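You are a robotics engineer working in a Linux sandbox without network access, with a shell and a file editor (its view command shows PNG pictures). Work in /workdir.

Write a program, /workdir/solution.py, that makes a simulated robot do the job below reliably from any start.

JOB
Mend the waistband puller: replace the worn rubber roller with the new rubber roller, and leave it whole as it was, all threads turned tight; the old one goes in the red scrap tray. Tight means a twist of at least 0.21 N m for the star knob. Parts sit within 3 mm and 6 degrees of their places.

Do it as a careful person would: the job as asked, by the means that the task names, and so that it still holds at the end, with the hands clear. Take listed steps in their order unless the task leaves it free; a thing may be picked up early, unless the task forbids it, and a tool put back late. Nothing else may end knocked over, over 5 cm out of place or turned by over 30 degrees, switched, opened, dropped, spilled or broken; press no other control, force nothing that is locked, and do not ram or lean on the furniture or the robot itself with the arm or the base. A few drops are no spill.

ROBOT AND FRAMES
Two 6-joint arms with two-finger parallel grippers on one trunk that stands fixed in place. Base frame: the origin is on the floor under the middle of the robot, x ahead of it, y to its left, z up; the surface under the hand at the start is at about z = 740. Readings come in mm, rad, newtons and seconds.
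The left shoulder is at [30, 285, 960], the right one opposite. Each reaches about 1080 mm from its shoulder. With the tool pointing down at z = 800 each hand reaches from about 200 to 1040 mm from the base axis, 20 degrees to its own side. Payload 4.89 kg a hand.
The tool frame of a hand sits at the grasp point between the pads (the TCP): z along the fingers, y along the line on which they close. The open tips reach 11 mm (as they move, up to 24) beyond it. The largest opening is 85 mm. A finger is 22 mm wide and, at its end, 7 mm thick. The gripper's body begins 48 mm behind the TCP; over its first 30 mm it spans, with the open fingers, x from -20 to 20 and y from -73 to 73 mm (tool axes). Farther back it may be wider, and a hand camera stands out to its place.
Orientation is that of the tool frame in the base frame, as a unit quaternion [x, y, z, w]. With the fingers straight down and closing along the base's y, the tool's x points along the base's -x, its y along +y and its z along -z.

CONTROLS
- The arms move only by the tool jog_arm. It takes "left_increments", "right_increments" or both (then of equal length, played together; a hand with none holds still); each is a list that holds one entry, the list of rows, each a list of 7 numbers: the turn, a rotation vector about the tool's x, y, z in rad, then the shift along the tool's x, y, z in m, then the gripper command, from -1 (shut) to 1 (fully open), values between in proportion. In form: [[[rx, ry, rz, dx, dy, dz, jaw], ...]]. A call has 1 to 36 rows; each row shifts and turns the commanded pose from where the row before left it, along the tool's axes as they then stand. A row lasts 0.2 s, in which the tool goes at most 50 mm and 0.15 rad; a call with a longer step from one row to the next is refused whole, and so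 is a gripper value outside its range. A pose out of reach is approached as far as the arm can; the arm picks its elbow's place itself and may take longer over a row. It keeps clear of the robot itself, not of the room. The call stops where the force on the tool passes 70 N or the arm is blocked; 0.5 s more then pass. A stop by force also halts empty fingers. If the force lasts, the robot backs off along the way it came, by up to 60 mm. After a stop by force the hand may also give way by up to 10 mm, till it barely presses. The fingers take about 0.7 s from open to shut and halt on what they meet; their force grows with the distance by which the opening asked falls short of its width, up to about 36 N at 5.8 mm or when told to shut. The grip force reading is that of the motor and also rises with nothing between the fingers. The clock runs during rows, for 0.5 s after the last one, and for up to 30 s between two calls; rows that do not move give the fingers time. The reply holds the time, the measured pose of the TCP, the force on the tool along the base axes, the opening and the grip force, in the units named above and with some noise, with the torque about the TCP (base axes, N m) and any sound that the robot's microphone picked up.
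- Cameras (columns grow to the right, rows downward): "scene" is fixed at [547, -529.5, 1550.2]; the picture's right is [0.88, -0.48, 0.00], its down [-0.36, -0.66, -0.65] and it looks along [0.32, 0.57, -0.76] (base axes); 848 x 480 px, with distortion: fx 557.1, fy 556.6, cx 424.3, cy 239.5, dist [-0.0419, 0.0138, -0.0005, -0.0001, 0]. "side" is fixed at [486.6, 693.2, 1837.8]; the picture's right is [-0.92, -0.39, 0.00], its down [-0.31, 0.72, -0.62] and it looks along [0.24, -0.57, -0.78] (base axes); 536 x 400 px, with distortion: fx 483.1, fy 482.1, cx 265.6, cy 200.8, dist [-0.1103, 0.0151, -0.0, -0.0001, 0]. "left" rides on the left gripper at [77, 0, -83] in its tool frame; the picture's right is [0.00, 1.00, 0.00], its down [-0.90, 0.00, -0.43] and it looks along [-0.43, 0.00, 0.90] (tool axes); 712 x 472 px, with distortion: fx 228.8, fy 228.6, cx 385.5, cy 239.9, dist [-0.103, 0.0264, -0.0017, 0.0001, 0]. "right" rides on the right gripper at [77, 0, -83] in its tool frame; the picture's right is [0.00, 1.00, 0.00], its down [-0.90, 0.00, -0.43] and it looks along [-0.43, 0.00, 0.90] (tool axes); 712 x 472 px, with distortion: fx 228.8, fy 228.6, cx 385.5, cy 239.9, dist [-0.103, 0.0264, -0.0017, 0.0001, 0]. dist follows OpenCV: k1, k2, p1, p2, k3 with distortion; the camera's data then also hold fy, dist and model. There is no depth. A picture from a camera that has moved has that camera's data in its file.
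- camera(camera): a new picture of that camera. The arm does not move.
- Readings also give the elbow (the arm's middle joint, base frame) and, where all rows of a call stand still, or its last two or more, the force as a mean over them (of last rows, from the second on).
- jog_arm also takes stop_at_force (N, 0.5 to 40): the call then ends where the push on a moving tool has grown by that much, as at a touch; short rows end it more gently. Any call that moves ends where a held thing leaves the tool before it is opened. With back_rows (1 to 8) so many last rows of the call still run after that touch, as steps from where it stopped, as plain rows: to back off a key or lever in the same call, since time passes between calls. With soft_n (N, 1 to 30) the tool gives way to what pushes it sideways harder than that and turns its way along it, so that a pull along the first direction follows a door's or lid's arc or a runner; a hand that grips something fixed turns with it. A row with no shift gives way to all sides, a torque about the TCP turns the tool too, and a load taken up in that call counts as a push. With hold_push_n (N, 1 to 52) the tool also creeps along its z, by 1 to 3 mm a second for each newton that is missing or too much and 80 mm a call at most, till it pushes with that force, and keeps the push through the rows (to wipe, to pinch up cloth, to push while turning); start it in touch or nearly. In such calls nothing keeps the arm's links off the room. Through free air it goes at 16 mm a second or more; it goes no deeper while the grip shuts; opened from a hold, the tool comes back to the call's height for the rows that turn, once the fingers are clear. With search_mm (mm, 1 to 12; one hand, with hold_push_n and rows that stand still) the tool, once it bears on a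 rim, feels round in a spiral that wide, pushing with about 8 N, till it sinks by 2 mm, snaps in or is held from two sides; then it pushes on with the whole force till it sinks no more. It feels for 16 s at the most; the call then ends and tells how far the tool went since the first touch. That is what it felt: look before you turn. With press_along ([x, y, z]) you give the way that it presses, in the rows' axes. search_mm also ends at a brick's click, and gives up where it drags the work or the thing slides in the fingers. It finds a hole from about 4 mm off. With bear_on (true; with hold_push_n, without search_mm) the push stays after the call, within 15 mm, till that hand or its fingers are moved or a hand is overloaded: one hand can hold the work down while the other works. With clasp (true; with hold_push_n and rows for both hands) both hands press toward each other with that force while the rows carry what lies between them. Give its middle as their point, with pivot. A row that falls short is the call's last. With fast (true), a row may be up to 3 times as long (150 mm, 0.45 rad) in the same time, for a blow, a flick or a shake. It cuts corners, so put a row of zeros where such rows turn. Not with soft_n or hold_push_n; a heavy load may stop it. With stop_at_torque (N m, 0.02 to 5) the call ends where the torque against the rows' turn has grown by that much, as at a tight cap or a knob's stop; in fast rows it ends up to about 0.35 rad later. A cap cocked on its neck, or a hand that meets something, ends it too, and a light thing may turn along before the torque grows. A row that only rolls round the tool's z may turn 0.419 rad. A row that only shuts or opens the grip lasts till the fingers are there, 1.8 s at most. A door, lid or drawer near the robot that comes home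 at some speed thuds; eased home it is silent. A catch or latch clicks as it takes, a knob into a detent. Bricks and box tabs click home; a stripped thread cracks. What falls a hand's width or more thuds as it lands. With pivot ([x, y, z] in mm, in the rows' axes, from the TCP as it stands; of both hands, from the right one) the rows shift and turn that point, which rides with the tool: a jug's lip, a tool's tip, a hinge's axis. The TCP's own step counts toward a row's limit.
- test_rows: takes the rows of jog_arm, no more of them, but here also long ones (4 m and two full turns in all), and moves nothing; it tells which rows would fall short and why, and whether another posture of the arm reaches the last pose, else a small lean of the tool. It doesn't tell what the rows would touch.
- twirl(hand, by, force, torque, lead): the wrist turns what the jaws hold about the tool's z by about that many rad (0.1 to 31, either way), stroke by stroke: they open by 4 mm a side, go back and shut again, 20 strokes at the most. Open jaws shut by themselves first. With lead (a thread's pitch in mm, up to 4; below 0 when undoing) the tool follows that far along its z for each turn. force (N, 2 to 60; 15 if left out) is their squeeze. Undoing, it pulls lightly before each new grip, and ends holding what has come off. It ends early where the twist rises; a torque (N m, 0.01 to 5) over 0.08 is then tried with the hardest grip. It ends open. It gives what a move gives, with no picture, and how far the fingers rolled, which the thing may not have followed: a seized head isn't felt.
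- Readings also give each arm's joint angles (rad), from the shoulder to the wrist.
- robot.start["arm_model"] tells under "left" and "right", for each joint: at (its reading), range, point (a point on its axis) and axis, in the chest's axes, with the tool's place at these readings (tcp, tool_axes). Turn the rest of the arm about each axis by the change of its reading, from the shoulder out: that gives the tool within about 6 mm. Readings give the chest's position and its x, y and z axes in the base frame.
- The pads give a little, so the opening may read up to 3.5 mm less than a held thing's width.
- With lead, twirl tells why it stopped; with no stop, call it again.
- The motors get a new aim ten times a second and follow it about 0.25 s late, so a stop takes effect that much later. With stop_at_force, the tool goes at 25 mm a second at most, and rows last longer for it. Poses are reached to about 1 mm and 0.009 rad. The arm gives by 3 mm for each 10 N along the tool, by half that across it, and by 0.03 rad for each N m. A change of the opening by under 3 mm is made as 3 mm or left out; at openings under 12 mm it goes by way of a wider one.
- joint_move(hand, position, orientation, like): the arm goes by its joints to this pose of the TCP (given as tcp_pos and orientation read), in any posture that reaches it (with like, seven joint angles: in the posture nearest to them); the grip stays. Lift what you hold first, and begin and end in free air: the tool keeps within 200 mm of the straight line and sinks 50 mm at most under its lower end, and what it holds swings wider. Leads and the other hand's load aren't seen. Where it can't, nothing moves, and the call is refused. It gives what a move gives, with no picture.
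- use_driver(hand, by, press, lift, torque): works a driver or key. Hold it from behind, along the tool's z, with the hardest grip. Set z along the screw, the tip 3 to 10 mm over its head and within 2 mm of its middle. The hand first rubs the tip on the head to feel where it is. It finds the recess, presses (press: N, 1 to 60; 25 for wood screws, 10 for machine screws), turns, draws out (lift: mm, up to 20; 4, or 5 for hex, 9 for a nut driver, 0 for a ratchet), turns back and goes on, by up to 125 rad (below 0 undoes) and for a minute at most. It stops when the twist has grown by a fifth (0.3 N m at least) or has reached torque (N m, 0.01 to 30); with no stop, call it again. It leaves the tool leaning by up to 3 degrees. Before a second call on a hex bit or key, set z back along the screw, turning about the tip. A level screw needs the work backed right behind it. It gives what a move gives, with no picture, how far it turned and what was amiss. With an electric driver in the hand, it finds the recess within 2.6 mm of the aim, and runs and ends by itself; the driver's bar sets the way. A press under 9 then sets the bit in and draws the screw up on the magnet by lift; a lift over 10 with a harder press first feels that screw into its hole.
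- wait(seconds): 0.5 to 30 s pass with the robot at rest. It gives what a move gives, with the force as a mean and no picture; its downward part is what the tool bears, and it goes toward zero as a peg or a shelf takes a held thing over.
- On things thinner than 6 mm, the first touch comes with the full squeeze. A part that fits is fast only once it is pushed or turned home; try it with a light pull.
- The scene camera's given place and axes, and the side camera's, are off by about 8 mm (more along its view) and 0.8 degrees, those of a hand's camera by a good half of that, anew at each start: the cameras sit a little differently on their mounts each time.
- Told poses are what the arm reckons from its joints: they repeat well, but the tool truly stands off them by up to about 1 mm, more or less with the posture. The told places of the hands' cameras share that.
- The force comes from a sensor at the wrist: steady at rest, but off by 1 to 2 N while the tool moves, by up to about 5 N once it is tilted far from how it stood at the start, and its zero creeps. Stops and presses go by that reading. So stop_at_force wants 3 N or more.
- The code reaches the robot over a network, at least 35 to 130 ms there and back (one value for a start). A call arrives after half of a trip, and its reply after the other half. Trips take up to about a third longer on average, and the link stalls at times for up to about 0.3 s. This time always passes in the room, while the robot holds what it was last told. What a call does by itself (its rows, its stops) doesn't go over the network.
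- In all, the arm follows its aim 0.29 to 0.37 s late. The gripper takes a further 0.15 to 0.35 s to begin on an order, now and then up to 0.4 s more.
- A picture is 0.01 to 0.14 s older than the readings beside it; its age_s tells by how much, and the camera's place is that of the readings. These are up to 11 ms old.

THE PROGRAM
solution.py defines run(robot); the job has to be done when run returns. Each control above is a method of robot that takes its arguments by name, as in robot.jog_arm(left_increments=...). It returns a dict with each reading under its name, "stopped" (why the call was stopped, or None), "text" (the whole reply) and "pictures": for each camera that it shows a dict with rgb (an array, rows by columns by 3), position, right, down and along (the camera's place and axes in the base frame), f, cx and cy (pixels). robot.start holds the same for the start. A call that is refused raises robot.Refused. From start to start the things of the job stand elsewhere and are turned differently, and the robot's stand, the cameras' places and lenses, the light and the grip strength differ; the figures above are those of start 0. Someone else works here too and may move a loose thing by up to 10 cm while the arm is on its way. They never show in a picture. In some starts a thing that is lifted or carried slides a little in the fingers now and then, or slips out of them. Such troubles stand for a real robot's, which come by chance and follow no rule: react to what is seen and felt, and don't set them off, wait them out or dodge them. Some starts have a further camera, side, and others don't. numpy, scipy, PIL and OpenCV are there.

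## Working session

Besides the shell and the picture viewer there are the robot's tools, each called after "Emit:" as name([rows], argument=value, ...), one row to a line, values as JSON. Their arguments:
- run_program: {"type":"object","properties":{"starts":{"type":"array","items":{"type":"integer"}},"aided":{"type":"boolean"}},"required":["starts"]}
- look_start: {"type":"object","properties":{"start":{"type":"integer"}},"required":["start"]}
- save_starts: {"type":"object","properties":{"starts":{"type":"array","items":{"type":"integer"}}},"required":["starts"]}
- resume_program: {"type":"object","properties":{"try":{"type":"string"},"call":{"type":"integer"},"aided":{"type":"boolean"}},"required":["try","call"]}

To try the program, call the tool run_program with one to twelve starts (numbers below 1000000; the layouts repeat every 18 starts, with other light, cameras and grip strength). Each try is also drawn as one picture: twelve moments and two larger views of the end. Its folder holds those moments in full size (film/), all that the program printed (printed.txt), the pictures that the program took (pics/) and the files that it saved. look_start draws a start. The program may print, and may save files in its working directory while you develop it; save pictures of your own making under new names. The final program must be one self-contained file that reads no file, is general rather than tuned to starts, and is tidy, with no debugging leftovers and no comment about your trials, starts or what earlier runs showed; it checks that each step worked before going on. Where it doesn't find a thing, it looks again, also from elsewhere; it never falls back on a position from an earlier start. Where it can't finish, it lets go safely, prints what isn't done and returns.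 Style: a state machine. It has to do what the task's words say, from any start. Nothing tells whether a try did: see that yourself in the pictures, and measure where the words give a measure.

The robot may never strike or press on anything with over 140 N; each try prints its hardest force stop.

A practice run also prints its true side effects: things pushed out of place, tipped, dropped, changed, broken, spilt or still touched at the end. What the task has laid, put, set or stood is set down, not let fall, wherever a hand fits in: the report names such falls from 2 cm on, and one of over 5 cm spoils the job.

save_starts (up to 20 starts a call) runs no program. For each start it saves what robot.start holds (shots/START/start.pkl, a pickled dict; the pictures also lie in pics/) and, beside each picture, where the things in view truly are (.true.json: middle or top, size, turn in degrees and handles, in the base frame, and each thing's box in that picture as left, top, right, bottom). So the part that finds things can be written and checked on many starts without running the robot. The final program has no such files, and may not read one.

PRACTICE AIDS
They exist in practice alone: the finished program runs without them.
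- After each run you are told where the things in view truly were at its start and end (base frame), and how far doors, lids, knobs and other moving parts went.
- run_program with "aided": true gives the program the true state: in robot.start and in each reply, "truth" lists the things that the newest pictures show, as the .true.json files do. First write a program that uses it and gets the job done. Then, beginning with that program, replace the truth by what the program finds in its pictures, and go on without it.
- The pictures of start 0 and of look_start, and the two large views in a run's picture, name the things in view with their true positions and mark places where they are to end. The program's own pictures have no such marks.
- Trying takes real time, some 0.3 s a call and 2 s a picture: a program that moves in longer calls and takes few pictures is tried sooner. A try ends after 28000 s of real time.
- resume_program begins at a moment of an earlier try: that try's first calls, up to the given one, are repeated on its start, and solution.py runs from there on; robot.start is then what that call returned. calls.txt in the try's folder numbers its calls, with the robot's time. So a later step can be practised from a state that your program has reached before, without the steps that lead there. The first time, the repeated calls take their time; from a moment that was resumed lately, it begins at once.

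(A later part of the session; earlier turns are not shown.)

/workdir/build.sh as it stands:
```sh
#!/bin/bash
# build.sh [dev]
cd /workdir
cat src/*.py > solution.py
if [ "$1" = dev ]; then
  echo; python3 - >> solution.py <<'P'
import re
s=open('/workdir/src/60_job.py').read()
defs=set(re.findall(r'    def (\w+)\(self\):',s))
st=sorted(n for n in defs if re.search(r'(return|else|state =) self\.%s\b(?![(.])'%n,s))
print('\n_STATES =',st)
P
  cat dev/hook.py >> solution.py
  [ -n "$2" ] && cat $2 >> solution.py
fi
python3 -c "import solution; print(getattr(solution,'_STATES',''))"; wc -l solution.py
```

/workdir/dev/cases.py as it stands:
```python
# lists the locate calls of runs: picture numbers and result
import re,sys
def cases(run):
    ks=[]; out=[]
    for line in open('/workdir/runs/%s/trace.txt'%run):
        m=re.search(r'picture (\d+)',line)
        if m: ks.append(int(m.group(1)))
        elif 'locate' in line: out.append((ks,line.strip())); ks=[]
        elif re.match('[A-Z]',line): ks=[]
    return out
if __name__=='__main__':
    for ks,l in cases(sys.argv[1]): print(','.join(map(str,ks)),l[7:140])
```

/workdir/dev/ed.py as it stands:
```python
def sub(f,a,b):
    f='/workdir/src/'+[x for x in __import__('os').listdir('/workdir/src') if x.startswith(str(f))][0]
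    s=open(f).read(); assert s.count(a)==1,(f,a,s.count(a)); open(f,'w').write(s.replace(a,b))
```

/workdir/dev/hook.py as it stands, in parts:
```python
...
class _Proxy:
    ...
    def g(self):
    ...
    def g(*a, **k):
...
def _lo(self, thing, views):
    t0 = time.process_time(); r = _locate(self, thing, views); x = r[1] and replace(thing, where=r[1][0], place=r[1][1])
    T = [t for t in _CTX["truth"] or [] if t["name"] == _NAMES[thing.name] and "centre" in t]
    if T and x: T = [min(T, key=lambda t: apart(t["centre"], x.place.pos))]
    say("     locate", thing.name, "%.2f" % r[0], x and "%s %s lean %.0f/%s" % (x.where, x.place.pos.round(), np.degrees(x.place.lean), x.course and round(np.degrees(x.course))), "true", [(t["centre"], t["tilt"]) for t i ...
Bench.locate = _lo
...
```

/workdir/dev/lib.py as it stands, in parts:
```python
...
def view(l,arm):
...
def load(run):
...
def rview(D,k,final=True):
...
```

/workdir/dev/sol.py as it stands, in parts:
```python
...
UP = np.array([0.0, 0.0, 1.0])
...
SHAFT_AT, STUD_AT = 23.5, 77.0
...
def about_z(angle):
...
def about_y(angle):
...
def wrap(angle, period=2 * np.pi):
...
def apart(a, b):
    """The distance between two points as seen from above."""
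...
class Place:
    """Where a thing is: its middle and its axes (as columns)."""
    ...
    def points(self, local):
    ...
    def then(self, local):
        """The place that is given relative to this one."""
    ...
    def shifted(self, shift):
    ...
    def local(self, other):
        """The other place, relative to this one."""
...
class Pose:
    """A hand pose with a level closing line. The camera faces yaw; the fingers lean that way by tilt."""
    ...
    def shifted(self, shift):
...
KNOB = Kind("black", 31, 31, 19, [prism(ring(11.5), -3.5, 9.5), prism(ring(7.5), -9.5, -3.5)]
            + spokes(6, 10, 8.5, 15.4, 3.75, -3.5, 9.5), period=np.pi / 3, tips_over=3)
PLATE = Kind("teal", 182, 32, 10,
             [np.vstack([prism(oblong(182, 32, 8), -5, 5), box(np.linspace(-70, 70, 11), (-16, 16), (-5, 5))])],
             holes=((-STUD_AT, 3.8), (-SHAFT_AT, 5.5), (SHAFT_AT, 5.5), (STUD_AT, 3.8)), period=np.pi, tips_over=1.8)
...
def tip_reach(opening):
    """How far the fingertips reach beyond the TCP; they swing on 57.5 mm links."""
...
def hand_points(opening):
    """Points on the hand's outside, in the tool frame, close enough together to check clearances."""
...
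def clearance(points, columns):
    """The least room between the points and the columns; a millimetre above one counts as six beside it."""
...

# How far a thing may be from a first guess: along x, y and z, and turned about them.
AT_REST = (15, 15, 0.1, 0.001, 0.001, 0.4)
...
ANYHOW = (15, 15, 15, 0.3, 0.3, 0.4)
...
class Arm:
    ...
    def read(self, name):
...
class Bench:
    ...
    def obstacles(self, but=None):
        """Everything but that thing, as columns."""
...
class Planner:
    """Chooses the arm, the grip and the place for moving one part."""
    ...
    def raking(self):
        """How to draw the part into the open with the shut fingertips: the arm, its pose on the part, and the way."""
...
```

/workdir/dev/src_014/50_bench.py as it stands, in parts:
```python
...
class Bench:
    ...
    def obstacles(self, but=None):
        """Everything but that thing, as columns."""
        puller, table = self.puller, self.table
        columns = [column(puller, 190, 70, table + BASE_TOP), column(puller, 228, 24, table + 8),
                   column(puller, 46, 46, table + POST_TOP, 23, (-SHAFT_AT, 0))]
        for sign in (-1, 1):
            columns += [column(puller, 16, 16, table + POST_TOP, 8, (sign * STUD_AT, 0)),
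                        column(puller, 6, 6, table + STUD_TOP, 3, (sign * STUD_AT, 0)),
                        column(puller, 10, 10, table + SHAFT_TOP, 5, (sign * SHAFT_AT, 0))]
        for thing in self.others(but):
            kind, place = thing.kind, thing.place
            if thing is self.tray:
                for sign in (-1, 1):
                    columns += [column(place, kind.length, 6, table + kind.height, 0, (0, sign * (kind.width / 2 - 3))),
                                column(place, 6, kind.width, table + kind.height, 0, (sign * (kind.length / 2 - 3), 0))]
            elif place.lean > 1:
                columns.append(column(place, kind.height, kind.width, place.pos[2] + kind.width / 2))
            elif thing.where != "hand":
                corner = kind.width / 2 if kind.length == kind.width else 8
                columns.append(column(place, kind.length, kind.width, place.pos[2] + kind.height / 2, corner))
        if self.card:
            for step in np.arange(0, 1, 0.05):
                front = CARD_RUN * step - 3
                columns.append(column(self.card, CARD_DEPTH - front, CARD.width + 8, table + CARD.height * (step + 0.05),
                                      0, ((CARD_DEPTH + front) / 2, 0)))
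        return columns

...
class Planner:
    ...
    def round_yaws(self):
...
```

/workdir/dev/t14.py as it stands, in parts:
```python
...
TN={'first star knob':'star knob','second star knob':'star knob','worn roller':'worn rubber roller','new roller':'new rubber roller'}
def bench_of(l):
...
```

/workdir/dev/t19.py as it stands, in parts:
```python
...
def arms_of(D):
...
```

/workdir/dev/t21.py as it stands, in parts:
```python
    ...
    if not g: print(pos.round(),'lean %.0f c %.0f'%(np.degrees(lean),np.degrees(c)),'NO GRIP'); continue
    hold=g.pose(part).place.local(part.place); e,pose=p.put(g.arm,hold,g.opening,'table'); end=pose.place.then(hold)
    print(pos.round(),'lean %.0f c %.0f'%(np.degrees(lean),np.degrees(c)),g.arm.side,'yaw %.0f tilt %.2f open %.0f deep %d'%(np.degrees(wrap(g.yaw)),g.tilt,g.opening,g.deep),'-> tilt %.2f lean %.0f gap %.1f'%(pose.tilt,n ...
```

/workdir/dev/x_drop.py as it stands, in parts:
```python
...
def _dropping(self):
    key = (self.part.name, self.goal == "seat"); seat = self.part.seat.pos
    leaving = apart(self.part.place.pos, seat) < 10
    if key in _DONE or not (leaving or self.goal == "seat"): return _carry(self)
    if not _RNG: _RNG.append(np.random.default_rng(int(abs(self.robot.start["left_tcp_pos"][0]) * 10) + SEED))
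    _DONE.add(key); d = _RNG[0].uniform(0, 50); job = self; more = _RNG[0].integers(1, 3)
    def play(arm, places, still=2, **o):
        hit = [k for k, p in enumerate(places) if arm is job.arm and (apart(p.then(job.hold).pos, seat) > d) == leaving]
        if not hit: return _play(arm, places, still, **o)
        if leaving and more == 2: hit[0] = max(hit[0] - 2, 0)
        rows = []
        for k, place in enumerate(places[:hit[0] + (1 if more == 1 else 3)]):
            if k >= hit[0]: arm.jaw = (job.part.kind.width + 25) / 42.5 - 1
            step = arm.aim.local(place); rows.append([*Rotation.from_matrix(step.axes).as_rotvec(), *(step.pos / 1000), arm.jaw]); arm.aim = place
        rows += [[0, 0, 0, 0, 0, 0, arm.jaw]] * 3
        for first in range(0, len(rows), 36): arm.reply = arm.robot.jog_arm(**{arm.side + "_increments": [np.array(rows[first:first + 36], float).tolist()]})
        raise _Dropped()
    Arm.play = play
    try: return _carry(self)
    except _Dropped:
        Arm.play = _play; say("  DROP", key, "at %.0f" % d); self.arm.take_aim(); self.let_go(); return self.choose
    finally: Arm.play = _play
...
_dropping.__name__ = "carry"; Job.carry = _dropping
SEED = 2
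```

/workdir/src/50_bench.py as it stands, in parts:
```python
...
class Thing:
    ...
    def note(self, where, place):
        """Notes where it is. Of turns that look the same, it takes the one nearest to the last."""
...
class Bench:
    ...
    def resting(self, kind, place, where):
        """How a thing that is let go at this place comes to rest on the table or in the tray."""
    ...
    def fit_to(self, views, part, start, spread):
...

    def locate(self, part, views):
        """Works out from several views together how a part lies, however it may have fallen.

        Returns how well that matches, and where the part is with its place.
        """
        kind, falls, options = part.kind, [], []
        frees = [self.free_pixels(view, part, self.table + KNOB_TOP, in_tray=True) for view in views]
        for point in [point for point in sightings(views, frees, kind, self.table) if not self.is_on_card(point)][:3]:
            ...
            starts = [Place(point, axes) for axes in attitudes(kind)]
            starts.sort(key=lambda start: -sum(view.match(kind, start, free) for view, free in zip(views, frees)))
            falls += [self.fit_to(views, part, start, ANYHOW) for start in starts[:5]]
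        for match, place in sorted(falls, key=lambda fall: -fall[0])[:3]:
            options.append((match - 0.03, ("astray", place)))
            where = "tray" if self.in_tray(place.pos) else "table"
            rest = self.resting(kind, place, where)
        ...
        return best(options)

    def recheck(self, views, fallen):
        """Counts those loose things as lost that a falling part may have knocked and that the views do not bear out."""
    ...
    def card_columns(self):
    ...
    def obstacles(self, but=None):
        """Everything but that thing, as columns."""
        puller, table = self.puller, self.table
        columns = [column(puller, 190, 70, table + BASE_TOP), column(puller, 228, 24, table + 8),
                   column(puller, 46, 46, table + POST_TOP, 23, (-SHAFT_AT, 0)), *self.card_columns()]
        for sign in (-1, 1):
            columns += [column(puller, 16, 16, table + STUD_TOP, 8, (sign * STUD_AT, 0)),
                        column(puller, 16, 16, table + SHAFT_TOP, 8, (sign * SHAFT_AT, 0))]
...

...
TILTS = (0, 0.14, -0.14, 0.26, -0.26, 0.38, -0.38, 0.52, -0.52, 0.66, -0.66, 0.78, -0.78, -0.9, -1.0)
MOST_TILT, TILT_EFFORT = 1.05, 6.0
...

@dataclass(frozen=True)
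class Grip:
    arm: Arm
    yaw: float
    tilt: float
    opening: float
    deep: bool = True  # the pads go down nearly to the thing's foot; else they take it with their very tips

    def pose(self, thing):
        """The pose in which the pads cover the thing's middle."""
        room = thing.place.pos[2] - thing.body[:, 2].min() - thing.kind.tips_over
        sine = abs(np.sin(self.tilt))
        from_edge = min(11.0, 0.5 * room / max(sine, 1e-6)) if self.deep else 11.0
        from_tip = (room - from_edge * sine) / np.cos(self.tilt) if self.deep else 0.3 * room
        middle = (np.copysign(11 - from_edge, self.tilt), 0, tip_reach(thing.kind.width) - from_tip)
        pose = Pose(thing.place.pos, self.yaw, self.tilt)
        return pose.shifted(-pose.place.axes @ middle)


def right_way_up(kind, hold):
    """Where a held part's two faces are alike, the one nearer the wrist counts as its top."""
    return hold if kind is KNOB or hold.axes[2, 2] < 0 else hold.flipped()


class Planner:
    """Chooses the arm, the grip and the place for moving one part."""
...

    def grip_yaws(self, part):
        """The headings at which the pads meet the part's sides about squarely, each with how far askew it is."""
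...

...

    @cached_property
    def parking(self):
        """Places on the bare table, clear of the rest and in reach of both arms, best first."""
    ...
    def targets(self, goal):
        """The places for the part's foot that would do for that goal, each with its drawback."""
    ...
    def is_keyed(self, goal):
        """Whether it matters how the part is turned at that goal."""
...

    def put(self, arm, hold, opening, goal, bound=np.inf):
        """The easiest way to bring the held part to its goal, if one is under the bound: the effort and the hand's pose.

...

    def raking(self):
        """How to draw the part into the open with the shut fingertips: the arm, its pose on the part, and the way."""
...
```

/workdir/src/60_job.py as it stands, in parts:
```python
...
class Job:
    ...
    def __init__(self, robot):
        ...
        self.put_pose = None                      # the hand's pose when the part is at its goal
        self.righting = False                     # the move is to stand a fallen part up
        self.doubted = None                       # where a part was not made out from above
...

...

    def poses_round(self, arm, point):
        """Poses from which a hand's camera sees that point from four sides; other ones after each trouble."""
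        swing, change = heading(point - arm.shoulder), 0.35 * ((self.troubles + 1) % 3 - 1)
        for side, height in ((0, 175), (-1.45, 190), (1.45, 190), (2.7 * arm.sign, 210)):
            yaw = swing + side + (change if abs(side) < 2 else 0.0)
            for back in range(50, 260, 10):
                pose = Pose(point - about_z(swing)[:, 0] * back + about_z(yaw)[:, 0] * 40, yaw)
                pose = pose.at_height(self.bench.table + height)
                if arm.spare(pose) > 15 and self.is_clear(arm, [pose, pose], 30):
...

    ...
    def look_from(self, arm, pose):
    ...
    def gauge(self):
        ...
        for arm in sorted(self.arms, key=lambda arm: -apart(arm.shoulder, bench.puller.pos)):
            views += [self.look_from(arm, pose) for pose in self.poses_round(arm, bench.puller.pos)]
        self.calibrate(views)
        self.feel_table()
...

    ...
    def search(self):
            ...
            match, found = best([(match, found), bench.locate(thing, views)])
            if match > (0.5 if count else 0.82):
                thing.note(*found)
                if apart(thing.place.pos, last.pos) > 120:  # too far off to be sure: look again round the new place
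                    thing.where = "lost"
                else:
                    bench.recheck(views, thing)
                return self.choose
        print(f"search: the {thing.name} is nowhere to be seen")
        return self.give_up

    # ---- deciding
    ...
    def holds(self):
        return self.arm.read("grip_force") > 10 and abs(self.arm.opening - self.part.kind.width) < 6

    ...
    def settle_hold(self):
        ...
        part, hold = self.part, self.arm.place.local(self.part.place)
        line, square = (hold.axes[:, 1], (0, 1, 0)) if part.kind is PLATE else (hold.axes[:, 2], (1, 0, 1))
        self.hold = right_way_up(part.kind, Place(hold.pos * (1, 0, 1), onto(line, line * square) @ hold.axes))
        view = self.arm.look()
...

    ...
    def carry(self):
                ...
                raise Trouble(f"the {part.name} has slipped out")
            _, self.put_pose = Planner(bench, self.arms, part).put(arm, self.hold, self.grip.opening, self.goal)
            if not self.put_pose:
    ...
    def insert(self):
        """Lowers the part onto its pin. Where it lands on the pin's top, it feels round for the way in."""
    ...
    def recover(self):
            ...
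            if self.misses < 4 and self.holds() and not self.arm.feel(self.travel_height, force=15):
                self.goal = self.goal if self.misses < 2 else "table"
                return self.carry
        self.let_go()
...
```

View /workdir/v/a.png

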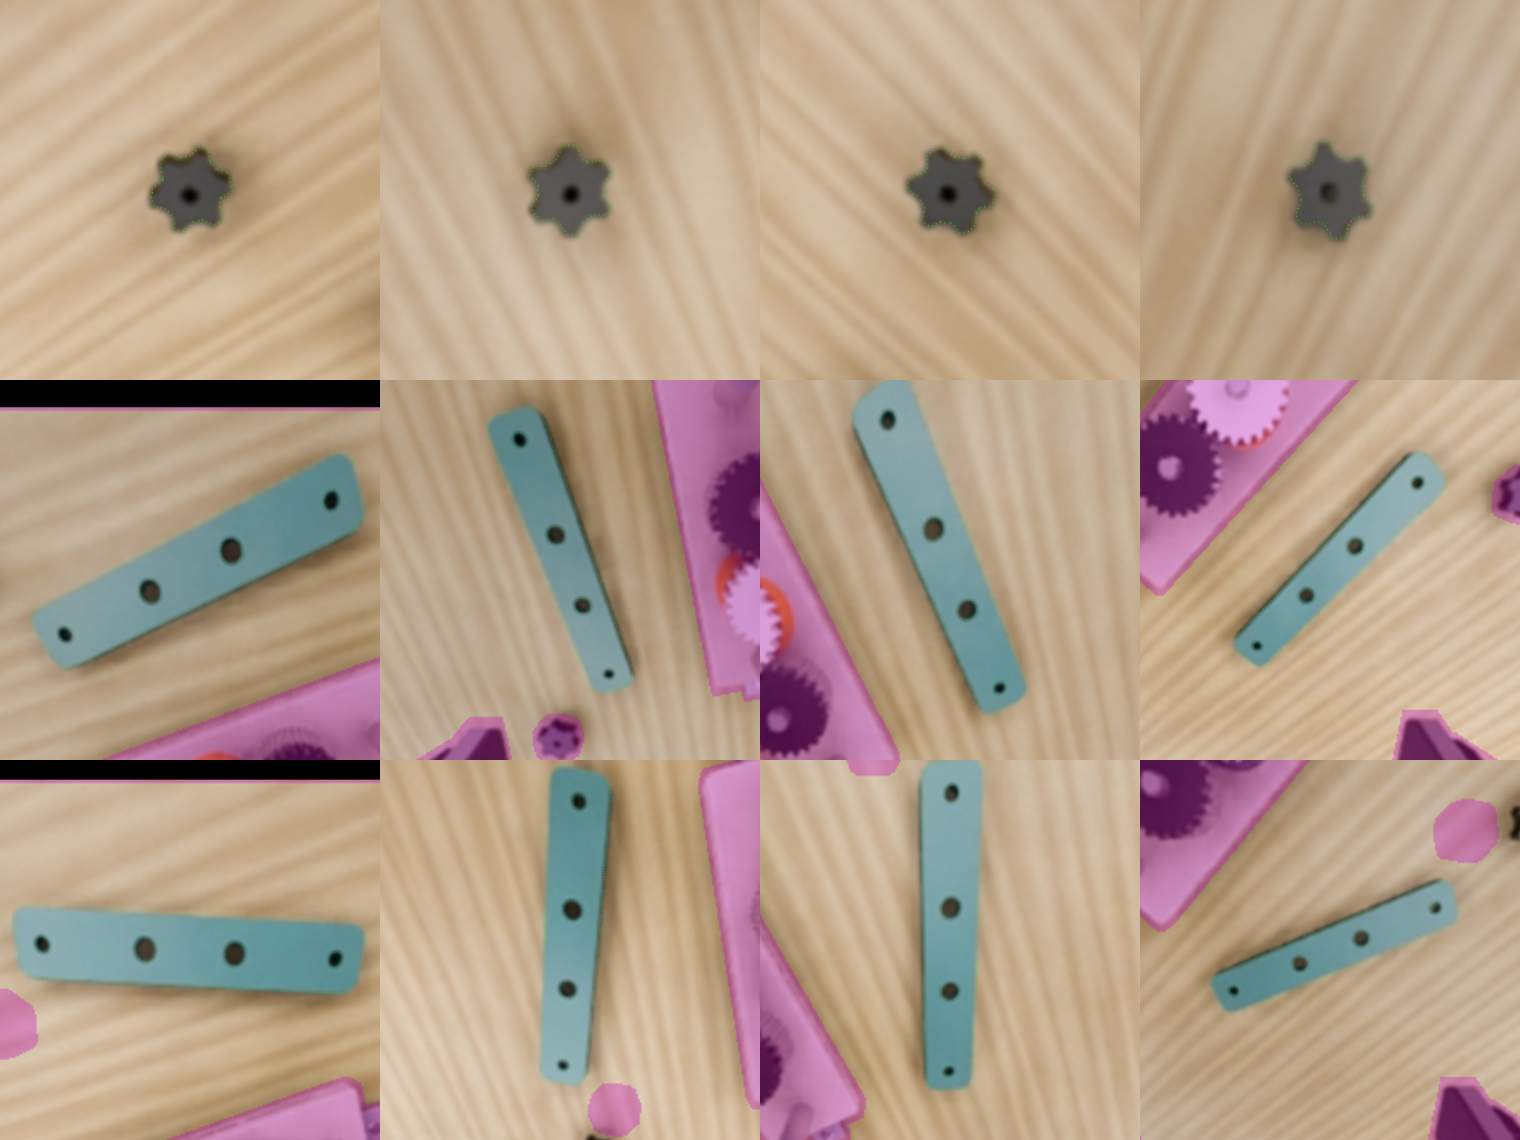

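```bash
cd /workdir && python3 - <<'E'
import sys; sys.path.insert(0,'dev')
from ed import sub
# locate
sub(50,'''            starts.sort(key=lambda start: -sum(view.match(kind, start, free) for view, free in zip(views, frees)))
            falls += [self.fit_to(views, part, start, ANYHOW) for start in starts[:5]]
        for match, place in sorted(falls, key=lambda fall: -fall[0])[:3]:
            options.append((match - 0.03, ("astray", place)))
''','''            starts.sort(key=lambda start: -sum(view.match(kind, start, free) for view, free in zip(views, frees)))
            falls += [self.fit_to(views, part, start, ANYHOW) for start in varied(kind, starts, 7)]
        for match, place in sorted(falls, key=lambda fall: -fall[0])[:4]:
            options.append((match - self.oddness(part, place), ("astray", place)))
''')
sub(50,'''    def locate(self, part, views):
''','''    def oddness(self, part, place):
        """How much speaks against a part lying at that place: it can neither sink into the table nor float."""
        body = place.points(part.kind.corners)
        gap = body[:, 2].min() - self.table
        floats = gap > 6 and clearance(body - 4 * UP, self.solids(part)) > 10
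        return 0.03 + 0.02 * max(-gap - 1, 0) + 0.4 * floats

    def locate(self, part, views):
''')
sub(50,'''        """Everything but that thing, as columns."""
        puller, table''','''        """Everything but that thing, as columns."""
        return self.solids(but) + self.card_columns()

    def solids(self, but):
        """The puller's frame and all known things but that one, as columns."""
        puller, table''')
sub(50,"(-SHAFT_AT, 0)), *self.card_columns()]","(-SHAFT_AT, 0))]")
sub(30,'''# How far a thing may be from a first guess''','''def varied(kind, places, count):
    """So many of the places, from the first on, passing over those that stand much like one already taken."""
    taken, telling = [], [0, 2] if kind is PLATE else [2]
    for place in places:
        cosines = [np.sum(place.axes * other.axes, axis=0)[telling] for other in taken]
        if all(min(cosine if kind is KNOB else abs(cosine)) < 0.8 for cosine in cosines):
            taken.append(place)
    return taken[:count]


# How far a thing may be from a first guess''')
# grips
s=open('src/50_bench.py').read()
a=s.index('@dataclass(frozen=True)\nclass Grip'); b=s.index('def right_way_up')
s=s[:a]+'''@dataclass(frozen=True)
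class Grip:
    arm: Arm
    yaw: float
    tilt: float
    span: float           # the thing's size between the pads
    margin: float = 18.0  # by how much the fingers open wider than that
    deep: bool = True     # the pads go down nearly to the thing's foot; else they take it with their very tips

    @property
    def opening(self):
        return self.span + self.margin

    def pose(self, thing):
        """The pose in which the pads cover the thing's middle."""
        room = thing.place.pos[2] - thing.body[:, 2].min() - thing.kind.tips_over
        sine = abs(np.sin(self.tilt))
        from_edge = min(11.0, 0.5 * room / max(sine, 1e-6)) if self.deep else 11.0
        from_tip = (room - from_edge * sine) / np.cos(self.tilt) if self.deep else 0.3 * room
        middle = (np.copysign(11 - from_edge, self.tilt), 0, tip_reach(self.span) - from_tip)
        pose = Pose(thing.place.pos, self.yaw, self.tilt)
        return pose.shifted(-pose.place.axes @ middle)


'''+s[b:]
a=s.index('    def grip_yaws'); b=s.index('    @cached_property\n    def parking')
s=s[:a]+'''    def grip_effort(self, grip, thing):
        return self.effort(grip.arm, grip.pose(thing), grip.opening, grip.span)

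    def sides(self, thing):
        """The headings at which the pads meet a thing about squarely, each with its span and a drawback."""
        kind = self.kind
        if thing.course is None:
            return [(yaw, kind.width, 0.0) for yaw in self.round_yaws]
        yaws = thing.course + np.arange(24) * np.pi / 12
        lengthwise, _, endwise = np.abs(np.c_[-np.sin(yaws), np.cos(yaws)] @ thing.place.axes[:2]).T
        askews = np.maximum(2 * lengthwise, endwise / 3) if kind is PLATE else endwise
        return ([(yaw, kind.width, 10 * askew) for yaw, askew in zip(yaws, askews) if askew < 0.2]
                + [(yaw, kind.height, 2.0) for yaw in yaws[endwise > 0.98] if kind.can_lie])

    def grips(self, active):
        """The ways to take hold of the part, easiest first."""
        part, kind, seated = self.part, self.kind, self.part.where == "seat"
        steep = not seated and (part.is_awry or kind.height > 15)
        tilts = TILTS if steep else TILTS[:1] if seated and kind is KNOB else TILTS[:7]
        depths = (True, False) if part.is_awry else (True,)
        options = []
        for arm, (yaw, span, flaw), tilt, margin, deep in product(self.arms, self.sides(part), tilts, (18, 9), depths):
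            grip = Grip(arm, yaw, tilt, span, margin, deep)
            misses = sum(apart(grip.pose(part).pos, miss.pos) < 15 and abs(wrap(yaw - miss.yaw, np.pi)) < 0.5
                         for miss in self.bench.missed)
            drawback = flaw + 0.8 * (margin < 18) + 1.5 * (not deep) + 0.3 * (arm is not active) + 2 * misses
            options.append((self.grip_effort(grip, part) + drawback, grip))
        return sorted((option for option in options if option[0] < np.inf), key=lambda option: option[0])

'''+s[b:]
a=s.index('    def put(self'); b=s.index('    def raking')
s=s[:a]+'''    def standing_up(self, place):
        """How awkward it will be to stand the part up, once it lies on its side at that place."""
        lying = replace(self.part, where="table", place=place)
        grips = [Grip(arm, lying.course + yaw, tilt, self.kind.width, deep=False)
                 for arm in self.arms for yaw, tilt in ((0, -0.9), (np.pi, 0.78))]
        return min(15.0, *(self.grip_effort(grip, lying) for grip in grips))

    def put_tilts(self, arm, hold, goal):
        """The hand's tilts at which the held part may be put down, each with a drawback and whether it then lies."""
        level = np.arctan2(-hold.axes[0, 2], -hold.axes[2, 2])
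        by_its_ends = abs(hold.axes[1, 2]) > 0.8
        if goal == "seat":
            drawback = 1.5 * (self.part.gauge not in (arm, None)) + 20 * max(abs(level) - 0.15, 0)
            return [(level, drawback, False)] if abs(level) < 0.4 and not by_its_ends else []
        standing = [] if by_its_ends else [level]
        lying = TILTS[:5] if by_its_ends else [wrap(level + side * np.pi / 2) for side in (-1, 1) if self.kind.can_lie]
        return ([(tilt, 0.0, False) for tilt in standing]
                + [(tilt, 15.0 if goal == "table" else 3.0, True) for tilt in lying])

    def put(self, grip, hold, goal, bound=np.inf):
        """The easiest way to bring the held part to its goal: the effort, and the hand's pose there.

        Ways that are sure to take more effort than the bound are not worked out.
        """
        options = [(np.inf, None)]
        for (tilt, flaw, lies), (drawback, foot) in product(self.put_tilts(grip.arm, hold, goal), self.targets(goal)):
            if abs(tilt) > MOST_TILT or flaw + drawback + TILT_EFFORT * abs(tilt) > bound:
                continue
            hand = Pose(np.zeros(3), 0.0, tilt).place
            part = hand.then(hold)
            lowest = part.points(self.kind.corners)[:, 2].min()
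            overhang = lowest + 1 - hand.points(hand_points(grip.span))[:, 2].min()
            gap = 0.0 if goal == "seat" else np.clip(overhang, 0, 10)  # under the part when the fingertips are down
            if self.is_keyed(goal):
                yaws = foot.yaw - part.yaw + np.arange(0, 6.2, self.kind.period)
            else:
                yaws = self.round_yaws[::2]
            for yaw in yaws:
                pose = Pose(foot.pos - about_z(yaw) @ (*part.pos[:2], lowest - gap), yaw, tilt)
                turned = goal == "seat" and self.is_keyed(goal) and yaw != yaws[0]
                effort = self.effort(grip.arm, pose, grip.opening, grip.span) + flaw + drawback + 0.6 * gap + 6 * turned
                if lies and goal == "table" and effort < bound:
                    effort += self.standing_up(pose.place.then(hold))
                options.append((effort, pose))
                bound = min(bound, effort)
        return min(options, key=lambda option: option[0])

    def grip_for(self, goal, active):
        """The grip that makes the whole move easiest, if there is one."""
        chosen, least, known = None, np.inf, {}
        for effort, grip in self.grips(active):
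            if effort >= least:
                break
            like = grip if self.is_keyed(goal) or self.part.course is not None else replace(grip, yaw=0.0)
            if like not in known:
                hold = right_way_up(self.kind, grip.pose(self.part).place.local(self.part.place))
                known[like] = self.put(grip, hold, goal, least - effort)[0]
            if effort + known[like] < least:
                chosen, least = grip, effort + known[like]
        return chosen

    def rake_ways(self):
        """The ways along which the part could be drawn, those first that leave it easiest to grip."""
        part, body = self.part, self.part.body
        rest = self.bench.resting(self.kind, part.place, "table")
        room, options = min(clearance(body, self.columns) - 1, 2), []
        for yaw, length in product(self.round_yaws, (30, 60, 100)):
            way = length * about_z(yaw)[:, 0]
            knocks = np.mean([clearance(body + share * way, self.columns) < room for share in np.linspace(0.1, 1, 8)])
            moved = replace(part, where="table", place=rest.shifted(way))
            ease = min(6.0, *(self.grip_effort(Grip(arm, grip_yaw, 0.0, span), moved)
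                              for arm, (grip_yaw, span, _) in product(self.arms, self.sides(moved))))
            # A stout part rolls across its axis; a flat one that stands on edge topples along it.
            endwise = abs(way @ part.place.axes[:, 2]) / length * (4 if self.kind.can_lie else -4)
            options.append((ease + 8 * knocks + (length + way[0] / 2) / 100 + endwise, way))
        return [way for _, way in sorted(options, key=lambda option: option[0])]

'''+s[b:]
open('src/50_bench.py','w').write(s)
# job
sub(60,".put(arm, self.hold, self.grip.opening, self.goal)",".put(self.grip, self.hold, self.goal)")
sub(60,"abs(self.arm.opening - self.part.kind.width) < 6","abs(self.arm.opening - self.grip.span) < 6")
sub(60,'''        line, square = (hold.axes[:, 1], (0, 1, 0)) if part.kind is PLATE else (hold.axes[:, 2], (1, 0, 1))
''','''        line = hold.axes[:, 1 if part.kind is PLATE else 2]
        square = (0, 1, 0) if abs(line[1]) > 0.6 else (1, 0, 1)
''')
sub(60,'''    def poses_round(self, arm, point):
        """Poses from which a hand's camera sees that point from four sides; other ones after each trouble."""
''','''    def poses_round(self, arm, point, beyond=-40, least_back=0):
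        """Poses from which a hand's camera sees that point from four sides; other ones after each trouble.

        The TCP is that far beyond the point as the camera faces, and is drawn back toward the shoulder as need be.
        """
''')
sub(60,'''            for back in range(50, 260, 10):
                pose = Pose(point - about_z(swing)[:, 0] * back + about_z(yaw)[:, 0] * 40, yaw)
''','''            for back in range(least_back, 300, 10):
                pose = Pose(point - about_z(swing)[:, 0] * back + about_z(yaw)[:, 0] * beyond, yaw)
''')
sub(60,'''            views += [self.look_from(arm, pose) for pose in self.poses_round(arm, bench.puller.pos)]
''','''            poses = self.poses_round(arm, bench.puller.pos, beyond=40, least_back=50)
            views += [self.look_from(arm, pose) for pose in poses]
''')
sub(60,'''            if match > (0.5 if count else 0.82):
                thing.note(*found)
                if apart(thing.place.pos, last.pos) > 120:  # too far off to be sure: look again round the new place
                    thing.where = "lost"
                else:
                    bench.recheck(views, thing)
                return self.choose
        print(f"search: the {thing.name} is nowhere to be seen")
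        return self.give_up
''','''            if match > (0.72 if count else 0.82):
                break
        else:
            self.troubles += 3
        if match < 0.5:
            print(f"search: the {thing.name} is nowhere to be seen")
            return self.give_up
        thing.note(*found)
        if apart(thing.place.pos, last.pos) > 120:  # too far off to be sure: look again round the new place
            thing.where = "lost"
        else:
            bench.recheck(views, thing)
        return self.choose
''')
s=open('src/60_job.py').read()
s=s.replace("        self.righting = False                     # the move is to stand a fallen part up","        self.awry = False                         # the part may not stand true, or not the right way up").replace("self.righting","self.awry")
open('src/60_job.py','w').write(s)
sub(60,'''                self.goal = self.goal if self.misses < 2 else "table"
''','''                if self.misses > 1:
                    self.goal, self.awry = "table", True
''')
E
sed -i 's/p.put(g.arm,hold,g.opening,/p.put(g,hold,/' dev/t21.py; sed -i 's/g.depth/g.deep/' dev/t19.py
python3 dev/t19.py 019_start6 123,124,125,126
cat > dev/t22.py <<'E'
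# offline: all locate calls of runs, against the truth
from lib import *
from t14 import bench_of,TN
from cases import cases
for run in sys.argv[1:]:
    D=load(run); prev=None
    for ks,line in cases(run):
        l=D['log'][ks[-1]]; b=bench_of(l); part=[t for t in b.things if t.where=='lost'][0]
        old=line.split(' true')[0][7+len(part.name):]
        if 'lean 90/3' in old or 'lean 90/2' in old: continue
        t0=time.time(); m,f=b.locate(part,[rview(D,k) for k in ks])
        if not f: print(run,ks[0],part.name,'none |',old); continue
        T=[t for k in ks for t in D['log'][k]['truth'] if t['name']==TN.get(part.name,part.name) and 'centre' in t]
        t=min(T,key=lambda t:apart(t['centre'],f[1].pos)) if T else None
        err=np.linalg.norm(t['centre']-f[1].pos) if t else -1
        print(run[-7:],ks[0],part.name[:5],'%.2f'%m,f[0],'lean %.0f'%np.degrees(f[1].lean),'err %.0f tilt %s'%(err,t and t['tilt']),'|',' '.join(old.split()[:2]),old.split()[-1],flush=True)
E
(python3 dev/t22.py 019_start6 > /tmp/a.txt &  python3 dev/t22.py 019_start9 019_start15 019_start3 > /tmp/b.txt; wait); cat /tmp/a.txt /tmp/b.txt
```

```text
[('scrap tray', 'table', array([856., 420., 754.])), ('worn roller', 'tray', array([856., 419., 766.])), ('new roller', 'table', array([774., 340., 762.])), ('nylon gear', 'table', array([462., 299., 745.])), ('bearing plate', 'table', array([672., 200., 744.])), ('first star knob', 'table', array([659.,  32., 749.])), ('second star knob', 'table', array([581.,  20., 749.]))]
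('left', np.float64(251.46347310562496), 0, 54, True) 102 70.89203786849976
('left', Pose(pos=array([774.17, 341.46, 808.91]), yaw=np.float64(0.00589407061742242), tilt=0), array([ -7.59, -29.02,   0.  ])) 0.6899750232696533
_start6 12 first 0.92 astray lean 41 err 2 tilt 40 | 0.92 astray 41/19
_start6 16 first 0.94 astray lean 42 err 2 tilt 40 | 0.94 astray 42/19
_start6 23 first 0.97 table lean 0 err 1 tilt 0 | 0.97 table 0/None
_start6 29 secon 0.95 table lean 180 err 2 tilt 180 | 0.95 table 180/None
_start6 33 secon 0.97 table lean 180 err 1 tilt 180 | 0.97 table 180/None
_start6 40 secon 0.93 table lean 90 err 1 tilt 90 | 0.93 table 90/-30
_start6 47 secon 0.96 table lean 180 err 1 tilt 0 | 0.96 table 180/None
_start6 54 secon 0.89 table lean 90 err 2 tilt 90 | 0.91 astray 97/150
_start6 61 secon 0.97 table lean 0 err 1 tilt 0 | 0.97 table 0/None
_start6 67 beari 0.91 table lean 0 err 0 tilt 180 | 0.92 astray 14/68
_start6 71 first 0.97 table lean 0 err 1 tilt 0 | 0.97 table 0/None
_start6 78 beari 0.97 table lean 180 err 1 tilt 180 | 0.97 table 0/90
_start6 84 nylon 0.62 astray lean 15 err -1 tilt None | 0.69 astray 16/155
_start6 88 nylon 0.71 astray lean 15 err -1 tilt None | 0.81 astray 15/152
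_start6 92 nylon 0.98 table lean 180 err -1 tilt None | 0.98 table 0/None
_start6 98 worn  0.97 table lean 90 err -1 tilt None | 0.97 table 90/-179
_start6 105 worn  0.99 tray lean 90 err -1 tilt None | 0.99 tray 90/1
_start6 111 new r 0.78 table lean 90 err 3 tilt 90 | 0.80 astray 100/-14
_start6 115 new r 0.83 astray lean 48 err 21 tilt 90 | 0.83 astray 48/68
_start6 119 new r 0.90 table lean 90 err 0 tilt 90 | 0.90 table 90/-22
_start6 123 new r 0.93 table lean 90 err 1 tilt 90 | 0.65 astray 79/70
_start6 127 new r 0.63 table lean 90 err 1 tilt 90 | 0.56 astray 35/86
_start6 132 new r 0.93 table lean 90 err 1 tilt 90 | 0.62 astray 74/-112
_start6 136 new r 0.80 table lean 90 err 1 tilt 90 | 0.80 table 90/161
_start6 140 new r 0.93 table lean 90 err 1 tilt 90 | 0.93 table 90/158
_start6 144 new r 0.92 table lean 90 err 1 tilt 90 | 0.92 table 90/-19
_start6 148 new r 0.93 table lean 90 err 1 tilt 90 | 0.93 table 90/-21
_start6 152 new r 0.87 table lean 90 err 1 tilt 90 | 0.59 table 90/65
_start6 156 new r 0.79 table lean 90 err 1 tilt 90 | 0.79 table 90/-26
_start6 163 new r 0.99 table lean 0 err 1 tilt 0 | 0.99 table 0/None
_start6 175 nylon 0.83 astray lean 18 err 4 tilt 0 | 0.88 astray 18/-158
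_start6 179 nylon 0.99 table lean 0 err 1 tilt 0 | 0.99 table 0/None
_start6 190 beari 0.84 table lean 0 err 1 tilt 0 | 0.84 astray 10/93
_start6 194 secon 0.97 table lean 180 err 2 tilt 0 | 0.97 table 180/None
_start6 201 beari 0.96 table lean 0 err 1 tilt 0 | 0.96 table 0/90
_start6 208 secon 0.85 table lean 90 err 1 tilt 90 | 0.85 table 90/151
_start6 215 secon 0.92 table lean 0 err 1 tilt 0 | 0.92 table 0/None
_start6 227 first 0.98 table lean 180 err 1 tilt 180 | 0.98 table 180/None
_start6 234 first 0.92 table lean 90 err 1 tilt 90 | 0.92 table 90/91
_start6 241 first 0.97 table lean 0 err 1 tilt 0 | 0.97 table 0/None
_start6 253 secon 0.44 table lean 90 err 339 tilt 0 | 0.60 astray 88/75
_start6 257 secon 0.08 astray lean 67 err 230 tilt 0 | 0.48 astray 67/127
_start6 261 secon 0.17 table lean 90 err 312 tilt 0 | 0.50 astray 94/68
_start6 265 secon 0.10 table lean 90 err 365 tilt 0 | 0.41 astray 93/95
_start9 12 first 0.93 table lean 90 err 0 tilt 90 | 0.94 table 90/129
_start9 19 first 0.98 table lean 0 err 1 tilt 0 | 0.98 table 0/None
_start9 25 secon 0.98 seat lean 0 err 1 tilt 0 | 0.98 seat 0/None
_start9 35 beari 0.97 table lean 0 err 1 tilt 0 | 0.97 table 0/68
_start9 41 nylon 0.97 astray lean 2 err 2 tilt 180 | 0.97 astray 1/None
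_start9 48 nylon 0.99 table lean 0 err -1 tilt None | 0.99 table 0/None
_start9 54 worn  0.94 table lean 0 err -1 tilt None | 0.94 table 0/None
_start9 58 worn  0.92 table lean 0 err -1 tilt None | 0.92 table 0/None
_start9 62 first 0.99 table lean 0 err -1 tilt None | 0.99 table 0/None
_start9 72 new r 1.03 seat lean 0 err -1 tilt None | 1.03 seat 0/None
_start9 84 nylon 0.96 astray lean 3 err 0 tilt 0 | 0.96 astray 3/None
_start9 91 nylon 0.99 table lean 0 err 0 tilt 0 | 0.99 table 0/None
_start9 102 beari 1.01 seat lean 0 err 1 tilt 0 | 1.01 seat 0/-90
_start9 113 first 0.97 table lean 180 err -1 tilt None | 0.97 table 180/None
_start9 117 first 0.99 table lean 180 err -1 tilt None | 0.99 table 180/None
_start9 124 first 0.97 table lean 90 err 1 tilt 90 | 0.96 table 90/-29
start15 12 first 0.97 seat lean 0 err 2 tilt 0 | 0.97 seat 0/None
start15 22 secon 0.97 table lean 180 err -1 tilt None | 0.97 table 180/None
start15 36 secon 0.90 table lean 90 err 1 tilt 90 | 0.90 astray 85/30
start15 50 secon 0.91 table lean 90 err 2 tilt 90 | 0.90 table 90/-27
start15 64 secon 0.89 table lean 90 err 2 tilt 90 | 0.89 astray 85/30
start15 71 secon 0.89 astray lean 86 err 2 tilt 90 | 0.89 astray 86/30
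start15 85 secon 0.85 astray lean 86 err 1 tilt 90 | 0.86 astray 85/-28
start15 92 secon 0.84 astray lean 86 err 1 tilt 90 | 0.84 astray 86/-30
start15 97 secon 0.87 table lean 90 err 2 tilt 90 | 0.87 table 90/-30
start15 104 secon 0.92 table lean 0 err 1 tilt 0 | 0.92 table 0/None
start15 110 beari 0.86 table lean 180 err 1 tilt 0 | 0.86 table 180/69
start15 114 secon 0.95 table lean 0 err 2 tilt 0 | 0.95 table 0/None
start15 120 nylon 0.94 astray lean 4 err 3 tilt 180 | 0.94 astray 4/None
start15 127 nylon 0.98 table lean 0 err -1 tilt None | 0.98 table 0/None
start15 133 worn  0.98 table lean 90 err -1 tilt None | 0.98 table 90/-174
start15 137 worn  0.99 table lean 90 err -1 tilt None | 0.99 table 90/6
start15 141 beari 0.90 table lean 0 err -1 tilt None | 0.90 table 0/69
start15 145 nylon 0.97 table lean 0 err -1 tilt None | 0.97 table 0/None
start15 152 worn  0.98 tray lean 90 err -1 tilt None | 0.98 tray 90/0
start15 158 new r 0.11 table lean 90 err -1 tilt None | 0.19 astray 37/-1
start15 162 new r 0.07 table lean 90 err -1 tilt None | 0.05 astray 70/-7
start15 166 new r 0.13 table lean 90 err -1 tilt None | 0.50 astray 29/74
start15 171 new r 0.08 table lean 90 err -1 tilt None | 0.05 table 90/-170
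start15 175 new r 0.03 seat lean 0 err -1 tilt None | 0.03 seat 0/None
start15 178 new r 0.13 table lean 90 err -1 tilt None | 0.03 seat 0/None
start15 183 new r 0.26 table lean 90 err -1 tilt None | 0.28 astray 79/-132
start15 188 new r 0.06 table lean 90 err -1 tilt None | 0.11 astray 102/178
start15 192 new r 0.03 seat lean 0 err -1 tilt None | 0.06 astray 72/-11
_start3 12 first 0.34 astray lean 90 err 244 tilt 0 | 0.56 astray 44/-82
_start3 16 first 0.13 astray lean 95 err 235 tilt 0 | 0.47 astray 100/-79
_start3 20 first 0.21 astray lean 92 err 246 tilt 0 | 0.44 astray 51/-95
_start3 24 first 0.30 table lean 180 err 637 tilt 0 | 0.30 astray 149/91
_start3 29 first 0.20 astray lean 105 err 179 tilt 0 | 0.58 astray 75/104
_start3 34 first 0.04 seat lean 0 err 154 tilt 0 | 0.09 astray 24/-57
_start3 38 first 0.00 table lean 0 err 207 tilt 0 | 0.03 astray 35/168
_start3 42 first 0.19 table lean 90 err 793 tilt 90 | 0.16 table 90/159
_start3 47 first 0.18 table lean 90 err 766 tilt 90 | 0.19 astray 85/-157
_start3 52 first 0.17 astray lean 107 err 241 tilt 0 | 0.42 astray 41/105
_start3 56 first 0.10 astray lean 104 err 244 tilt 0 | 0.50 astray 104/-73
_start3 60 first 0.34 astray lean 157 err 709 tilt 90 | 0.29 astray 124/-55
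_start3 64 first 0.17 table lean 90 err 793 tilt 90 | 0.20 table 90/-32
_start3 69 first 0.17 table lean 90 err 767 tilt 90 | 0.17 table 90/4
_start3 74 first 0.00 astray lean 127 err 223 tilt 0 | 0.35 astray 35/84
_start3 78 first 0.11 table lean 90 err 231 tilt 0 | 0.43 astray 109/81
```

```bash
cd /workdir && python3 - <<'E'
import sys; sys.path.insert(0,'dev')
from ed import sub
sub(50,'''    def standing_up(self, place):
        """How awkward it will be to stand the part up, once it lies on its side at that place."""
''','''    def can_stand_up(self, place):
        """Whether there will be ample room to stand the part up, once it lies on its side at that place."""
''')
sub(50,'''((0, -0.9), (np.pi, 0.78))]
        return min(15.0, *(self.grip_effort(grip, lying) for grip in grips))
''','''((0, -0.78), (np.pi, 0.78))]
        return any(self.grip_effort(grip, lying) < TILT_EFFORT * abs(grip.tilt) + 0.8 for grip in grips)
''')
sub(50,'''                if lies and goal == "table" and effort < bound:
                    effort += self.standing_up(pose.place.then(hold))
''','''                if lies and goal == "table" and effort < bound and not self.can_stand_up(pose.place.then(hold)):
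                    effort += 10
''')
sub(50,'(tilt, 15.0 if goal == "table" else 3.0, True)','(tilt, 20.0 if goal == "table" else 3.0, True)')
E
python3 dev/t19.py 019_start6 123,124,125,126 | tail -2
cat > dev/t21.py <<'E'
# offline: chains of righting plans over a sweep
from lib import *
from t14 import bench_of
from t19 import arms_of
D=load(sys.argv[1]); k=int(sys.argv[2]); arms=arms_of(D)
rng=np.random.default_rng(int(sys.argv[3])); ov=[rview(D,0),rview(D,1)]
for n in range(int(sys.argv[4])):
    b=bench_of(D['log'][k]); b.overviews=ov
    for t in b.things:
        if t.where in('lost','hand'): t.where='lost'
    part=b.knobs[0] if n%4<3 else b.new; lean=[0.72,np.pi/2,np.pi,np.pi/2][n%4]; z=[12,15.5,9.5,23][n%4]; c=rng.uniform(-np.pi,np.pi)
    while True:
        pos=np.array([rng.uniform(480,1000),rng.uniform(-350,350),b.table+z]); pl=Place(pos,about_z(c)@about_y(lean))
        if clearance(pl.points(part.kind.corners),b.obstacles(part))>0: break
    part.note('astray' if lean<1 else 'table',pl)
    out='%s %s %.0f/%.0f'%(part.name[:3],pos[:2].round(),np.degrees(lean),np.degrees(c)); t0=time.time()
    for step in range(5):
        p=Planner(b,arms,part); g=p.grip_for('table',arms[0])
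        if not g: out+=' NO GRIP rake %s'%bool(p.raking()); break
        hold=right_way_up(part.kind,g.pose(part).place.local(part.place)); e,pose=p.put(g,hold,'table'); end=pose.place.then(hold)
        out+=' > %s %.1f%s %.1f =%.0f'%(g.arm.side[0],g.tilt,'E' if g.span!=part.kind.width else '',pose.tilt,np.degrees(end.lean))
        part.note('table',b.resting(part.kind,end,'table'))
        if not part.is_awry: break
    else: out+=' LOOP'
    print(out,'cpu %.0f'%(time.time()-t0),flush=True)
E
(python3 dev/t21.py 019_start9 124 1 24 > /tmp/a.txt & python3 dev/t21.py 019_start15 36 2 24 > /tmp/b.txt; wait); cat /tmp/a.txt /tmp/b.txt
```

```text
('left', np.float64(431.4634731056249), 0, 54, True) 102 0.7723748683929443
('left', Pose(pos=array([774.17, 341.46, 808.91]), yaw=np.float64(0.00589407061742242), tilt=0), array([ -7.59, -29.02,   0.  ])) 0.7175438404083252
fir [ 974. -249.] 41/4 > r -0.1 -0.8 =10 cpu 2
fir [642. -54.] 90/162 > r -1.0 0.6 =0 cpu 3
fir [693.  35.] 180/118 > l -1.0 0.6 =90 > r -0.8 0.8 =0 cpu 5
new [872.  27.] 90/-170 > l 0.1E 0.0 =90 > l -0.8 0.8 =0 cpu 1
fir [ 716. -256.] 41/-61 > r -0.7 0.1 =0 cpu 2
fir [ 586. -166.] 90/-35 > r -1.0 0.6 =0 cpu 2
fir [626. -10.] 180/90 > l -1.0 0.6 =90 > r -1.0 0.6 =0 cpu 6
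new [980. 157.] 90/173 > l 0.7 -0.9 =0 cpu 0
fir [ 624. -238.] 41/15 > r -0.7 0.1 =0 cpu 1
fir [ 748. -269.] 90/169 > r 0.8 -0.8 =0 cpu 1
fir [884.  79.] 180/44 > l 0.8 -0.8 =90 > l -1.0 0.6 =0 cpu 5
new [501.  20.] 90/150 > l 0.7 -0.9 =0 cpu 1
fir [512.  99.] 41/-15 > l -0.7 0.1 =0 cpu 2
fir [ 788. -168.] 90/127 > l -0.9 0.7 =0 cpu 2
fir [745.   8.] 180/122 > l -1.0 0.6 =90 > r -0.9 0.7 =0 cpu 5
new [557. 224.] 90/91 > l -0.8 0.8 =0 cpu 1
fir [ 897. -216.] 41/66 > r -0.1 -0.8 =10 cpu 1
fir [925. 253.] 90/-151 > l -0.8 0.8 =0 cpu 1
fir [484. 102.] 180/136 > r -1.0 0.6 =90 > l -1.0 0.6 =0 cpu 7
new [592.  98.] 90/79 > l -0.8 0.8 =0 cpu 1
fir [ 981. -245.] 41/110 > r -0.7 0.0 =10 cpu 0
fir [945. -54.] 90/-6 > r -0.3 -0.3 =90 > l -1.0 0.6 =0 cpu 3
fir [493. 121.] 180/32 > l -1.0 0.6 =90 > l -1.0 0.6 =0 cpu 7
new [910. 270.] 90/151 > l 0.0E 0.0 =90 > l -0.8 0.8 =0 cpu 1
fir [635. 220.] 41/-86 > l -0.7 0.1 =0 cpu 3
fir [ 578. -311.] 90/-147 > r -1.0 0.6 =0 cpu 2
fir [558. -47.] 180/-81 > r -1.0 0.6 =90 > l -1.0 0.6 =0 cpu 7
new [700.  93.] 90/61 > l -0.8 0.8 =0 cpu 1
fir [835. -76.] 41/168 NO GRIP rake True cpu 3
fir [660.   8.] 90/-113 > l -1.0 0.6 =0 cpu 3
fir [ 883. -127.] 180/141 > l -1.0 0.6 =90 > r -0.8 0.8 =0 cpu 4
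new [ 536. -277.] 90/153 > r -0.8 0.8 =0 cpu 1
fir [940. 126.] 41/-107 > l 0.4 -0.3 =10 cpu 1
fir [749.  65.] 90/126 > l -1.0 0.6 =0 cpu 3
fir [708. 275.] 180/130 > l -1.0 0.6 =90 > l -1.0 0.6 =0 cpu 4
new [911.  -1.] 90/41 NO GRIP rake True cpu 1
fir [656.  16.] 41/69 > l -0.7 0.1 =0 cpu 3
fir [ 532. -323.] 90/-102 > r -1.0 0.6 =0 cpu 2
fir [717. 278.] 180/73 > l -1.0 0.6 =90 > l -1.0 0.6 =0 cpu 4
new [680. 332.] 90/121 > l -0.8 0.8 =0 cpu 1
fir [878. -65.] 41/33 NO GRIP rake True cpu 3
fir [ 569. -223.] 90/-109 > r -1.0 0.6 =0 cpu 2
fir [ 539. -336.] 180/37 > r -1.0 0.6 =90 > r -1.0 0.6 =0 cpu 4
new [532. -35.] 90/120 > l -0.8 0.8 =0 cpu 1
fir [967. 175.] 41/-4 > l -0.1 -0.8 =10 cpu 3
fir [ 982. -191.] 90/27 > r 0.3 0.3 =90 > r -0.8 0.8 =0 cpu 2
fir [ 769. -321.] 180/68 > r -1.0 0.6 =90 > r -0.8 0.8 =0 cpu 4
new [962. 199.] 90/-73 > l -0.8 0.8 =0 cpu 0
```

```bash
cd /workdir && ./build.sh >/dev/null && awk 'length>120{print FILENAME":"FNR": "length": "$0}' src/*.py; python3 - <<'E'
import re,ast
s=open('/workdir/solution.py').read(); t=ast.parse(s)
names=set()
for n in ast.walk(t):
    if isinstance(n,(ast.FunctionDef,ast.ClassDef)): names.add(n.name)
    elif isinstance(n,ast.Name) and isinstance(n.ctx,ast.Store): names.add(n.id)
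    elif isinstance(n,ast.Attribute) and isinstance(n.ctx,ast.Store): names.add(n.attr)
    elif isinstance(n,ast.alias): names.add(n.asname or n.name)
    elif isinstance(n,ast.arg): names.add(n.arg)
print([n for n in names if len(re.findall(r'\b%s\b'%n,s))<2])
for f in ast.walk(t):
    if isinstance(f,ast.FunctionDef):
        st={n.id for n in ast.walk(f) if isinstance(n,ast.Name) and isinstance(n.ctx,ast.Store)}|{a.arg for a in f.args.args}
        ld={n.id for n in ast.walk(f) if isinstance(n,ast.Name) and isinstance(n.ctx,ast.Load)}
        u=st-ld-{'_','self'}
        if u: print(f.name,u)
E
```

```text
src/30_vision.py:233: 122:             guesses += [Place.level(pos, np.radians(angle + more)) for more in (0, 45, 90, 135)[:4 if kind.period else 1]]
['run']
blobs {'count'}
```

```bash
cd /workdir && python3 - <<'E'
import sys; sys.path.insert(0,'dev')
from ed import sub
sub(30,'''            guesses += [Place.level(pos, np.radians(angle + more)) for more in (0, 45, 90, 135)[:4 if kind.period else 1]]
''','''            guesses += [Place.level(pos, np.radians(angle + 45 * k)) for k in range(4 if kind.period else 1)]
''')
sub(30,"count, labels, stats, _ =","_, labels, stats, _ =")
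E
sed -i 's/^SEED = 2/SEED = 3/; s/job.part.kind.width + 25/job.grip.span + 25/; s/uniform(0, 50)/uniform(0, 90)/' dev/x_drop.py; ./build.sh dev dev/x_drop.py | tail -1
```

```text
1913 solution.py
```

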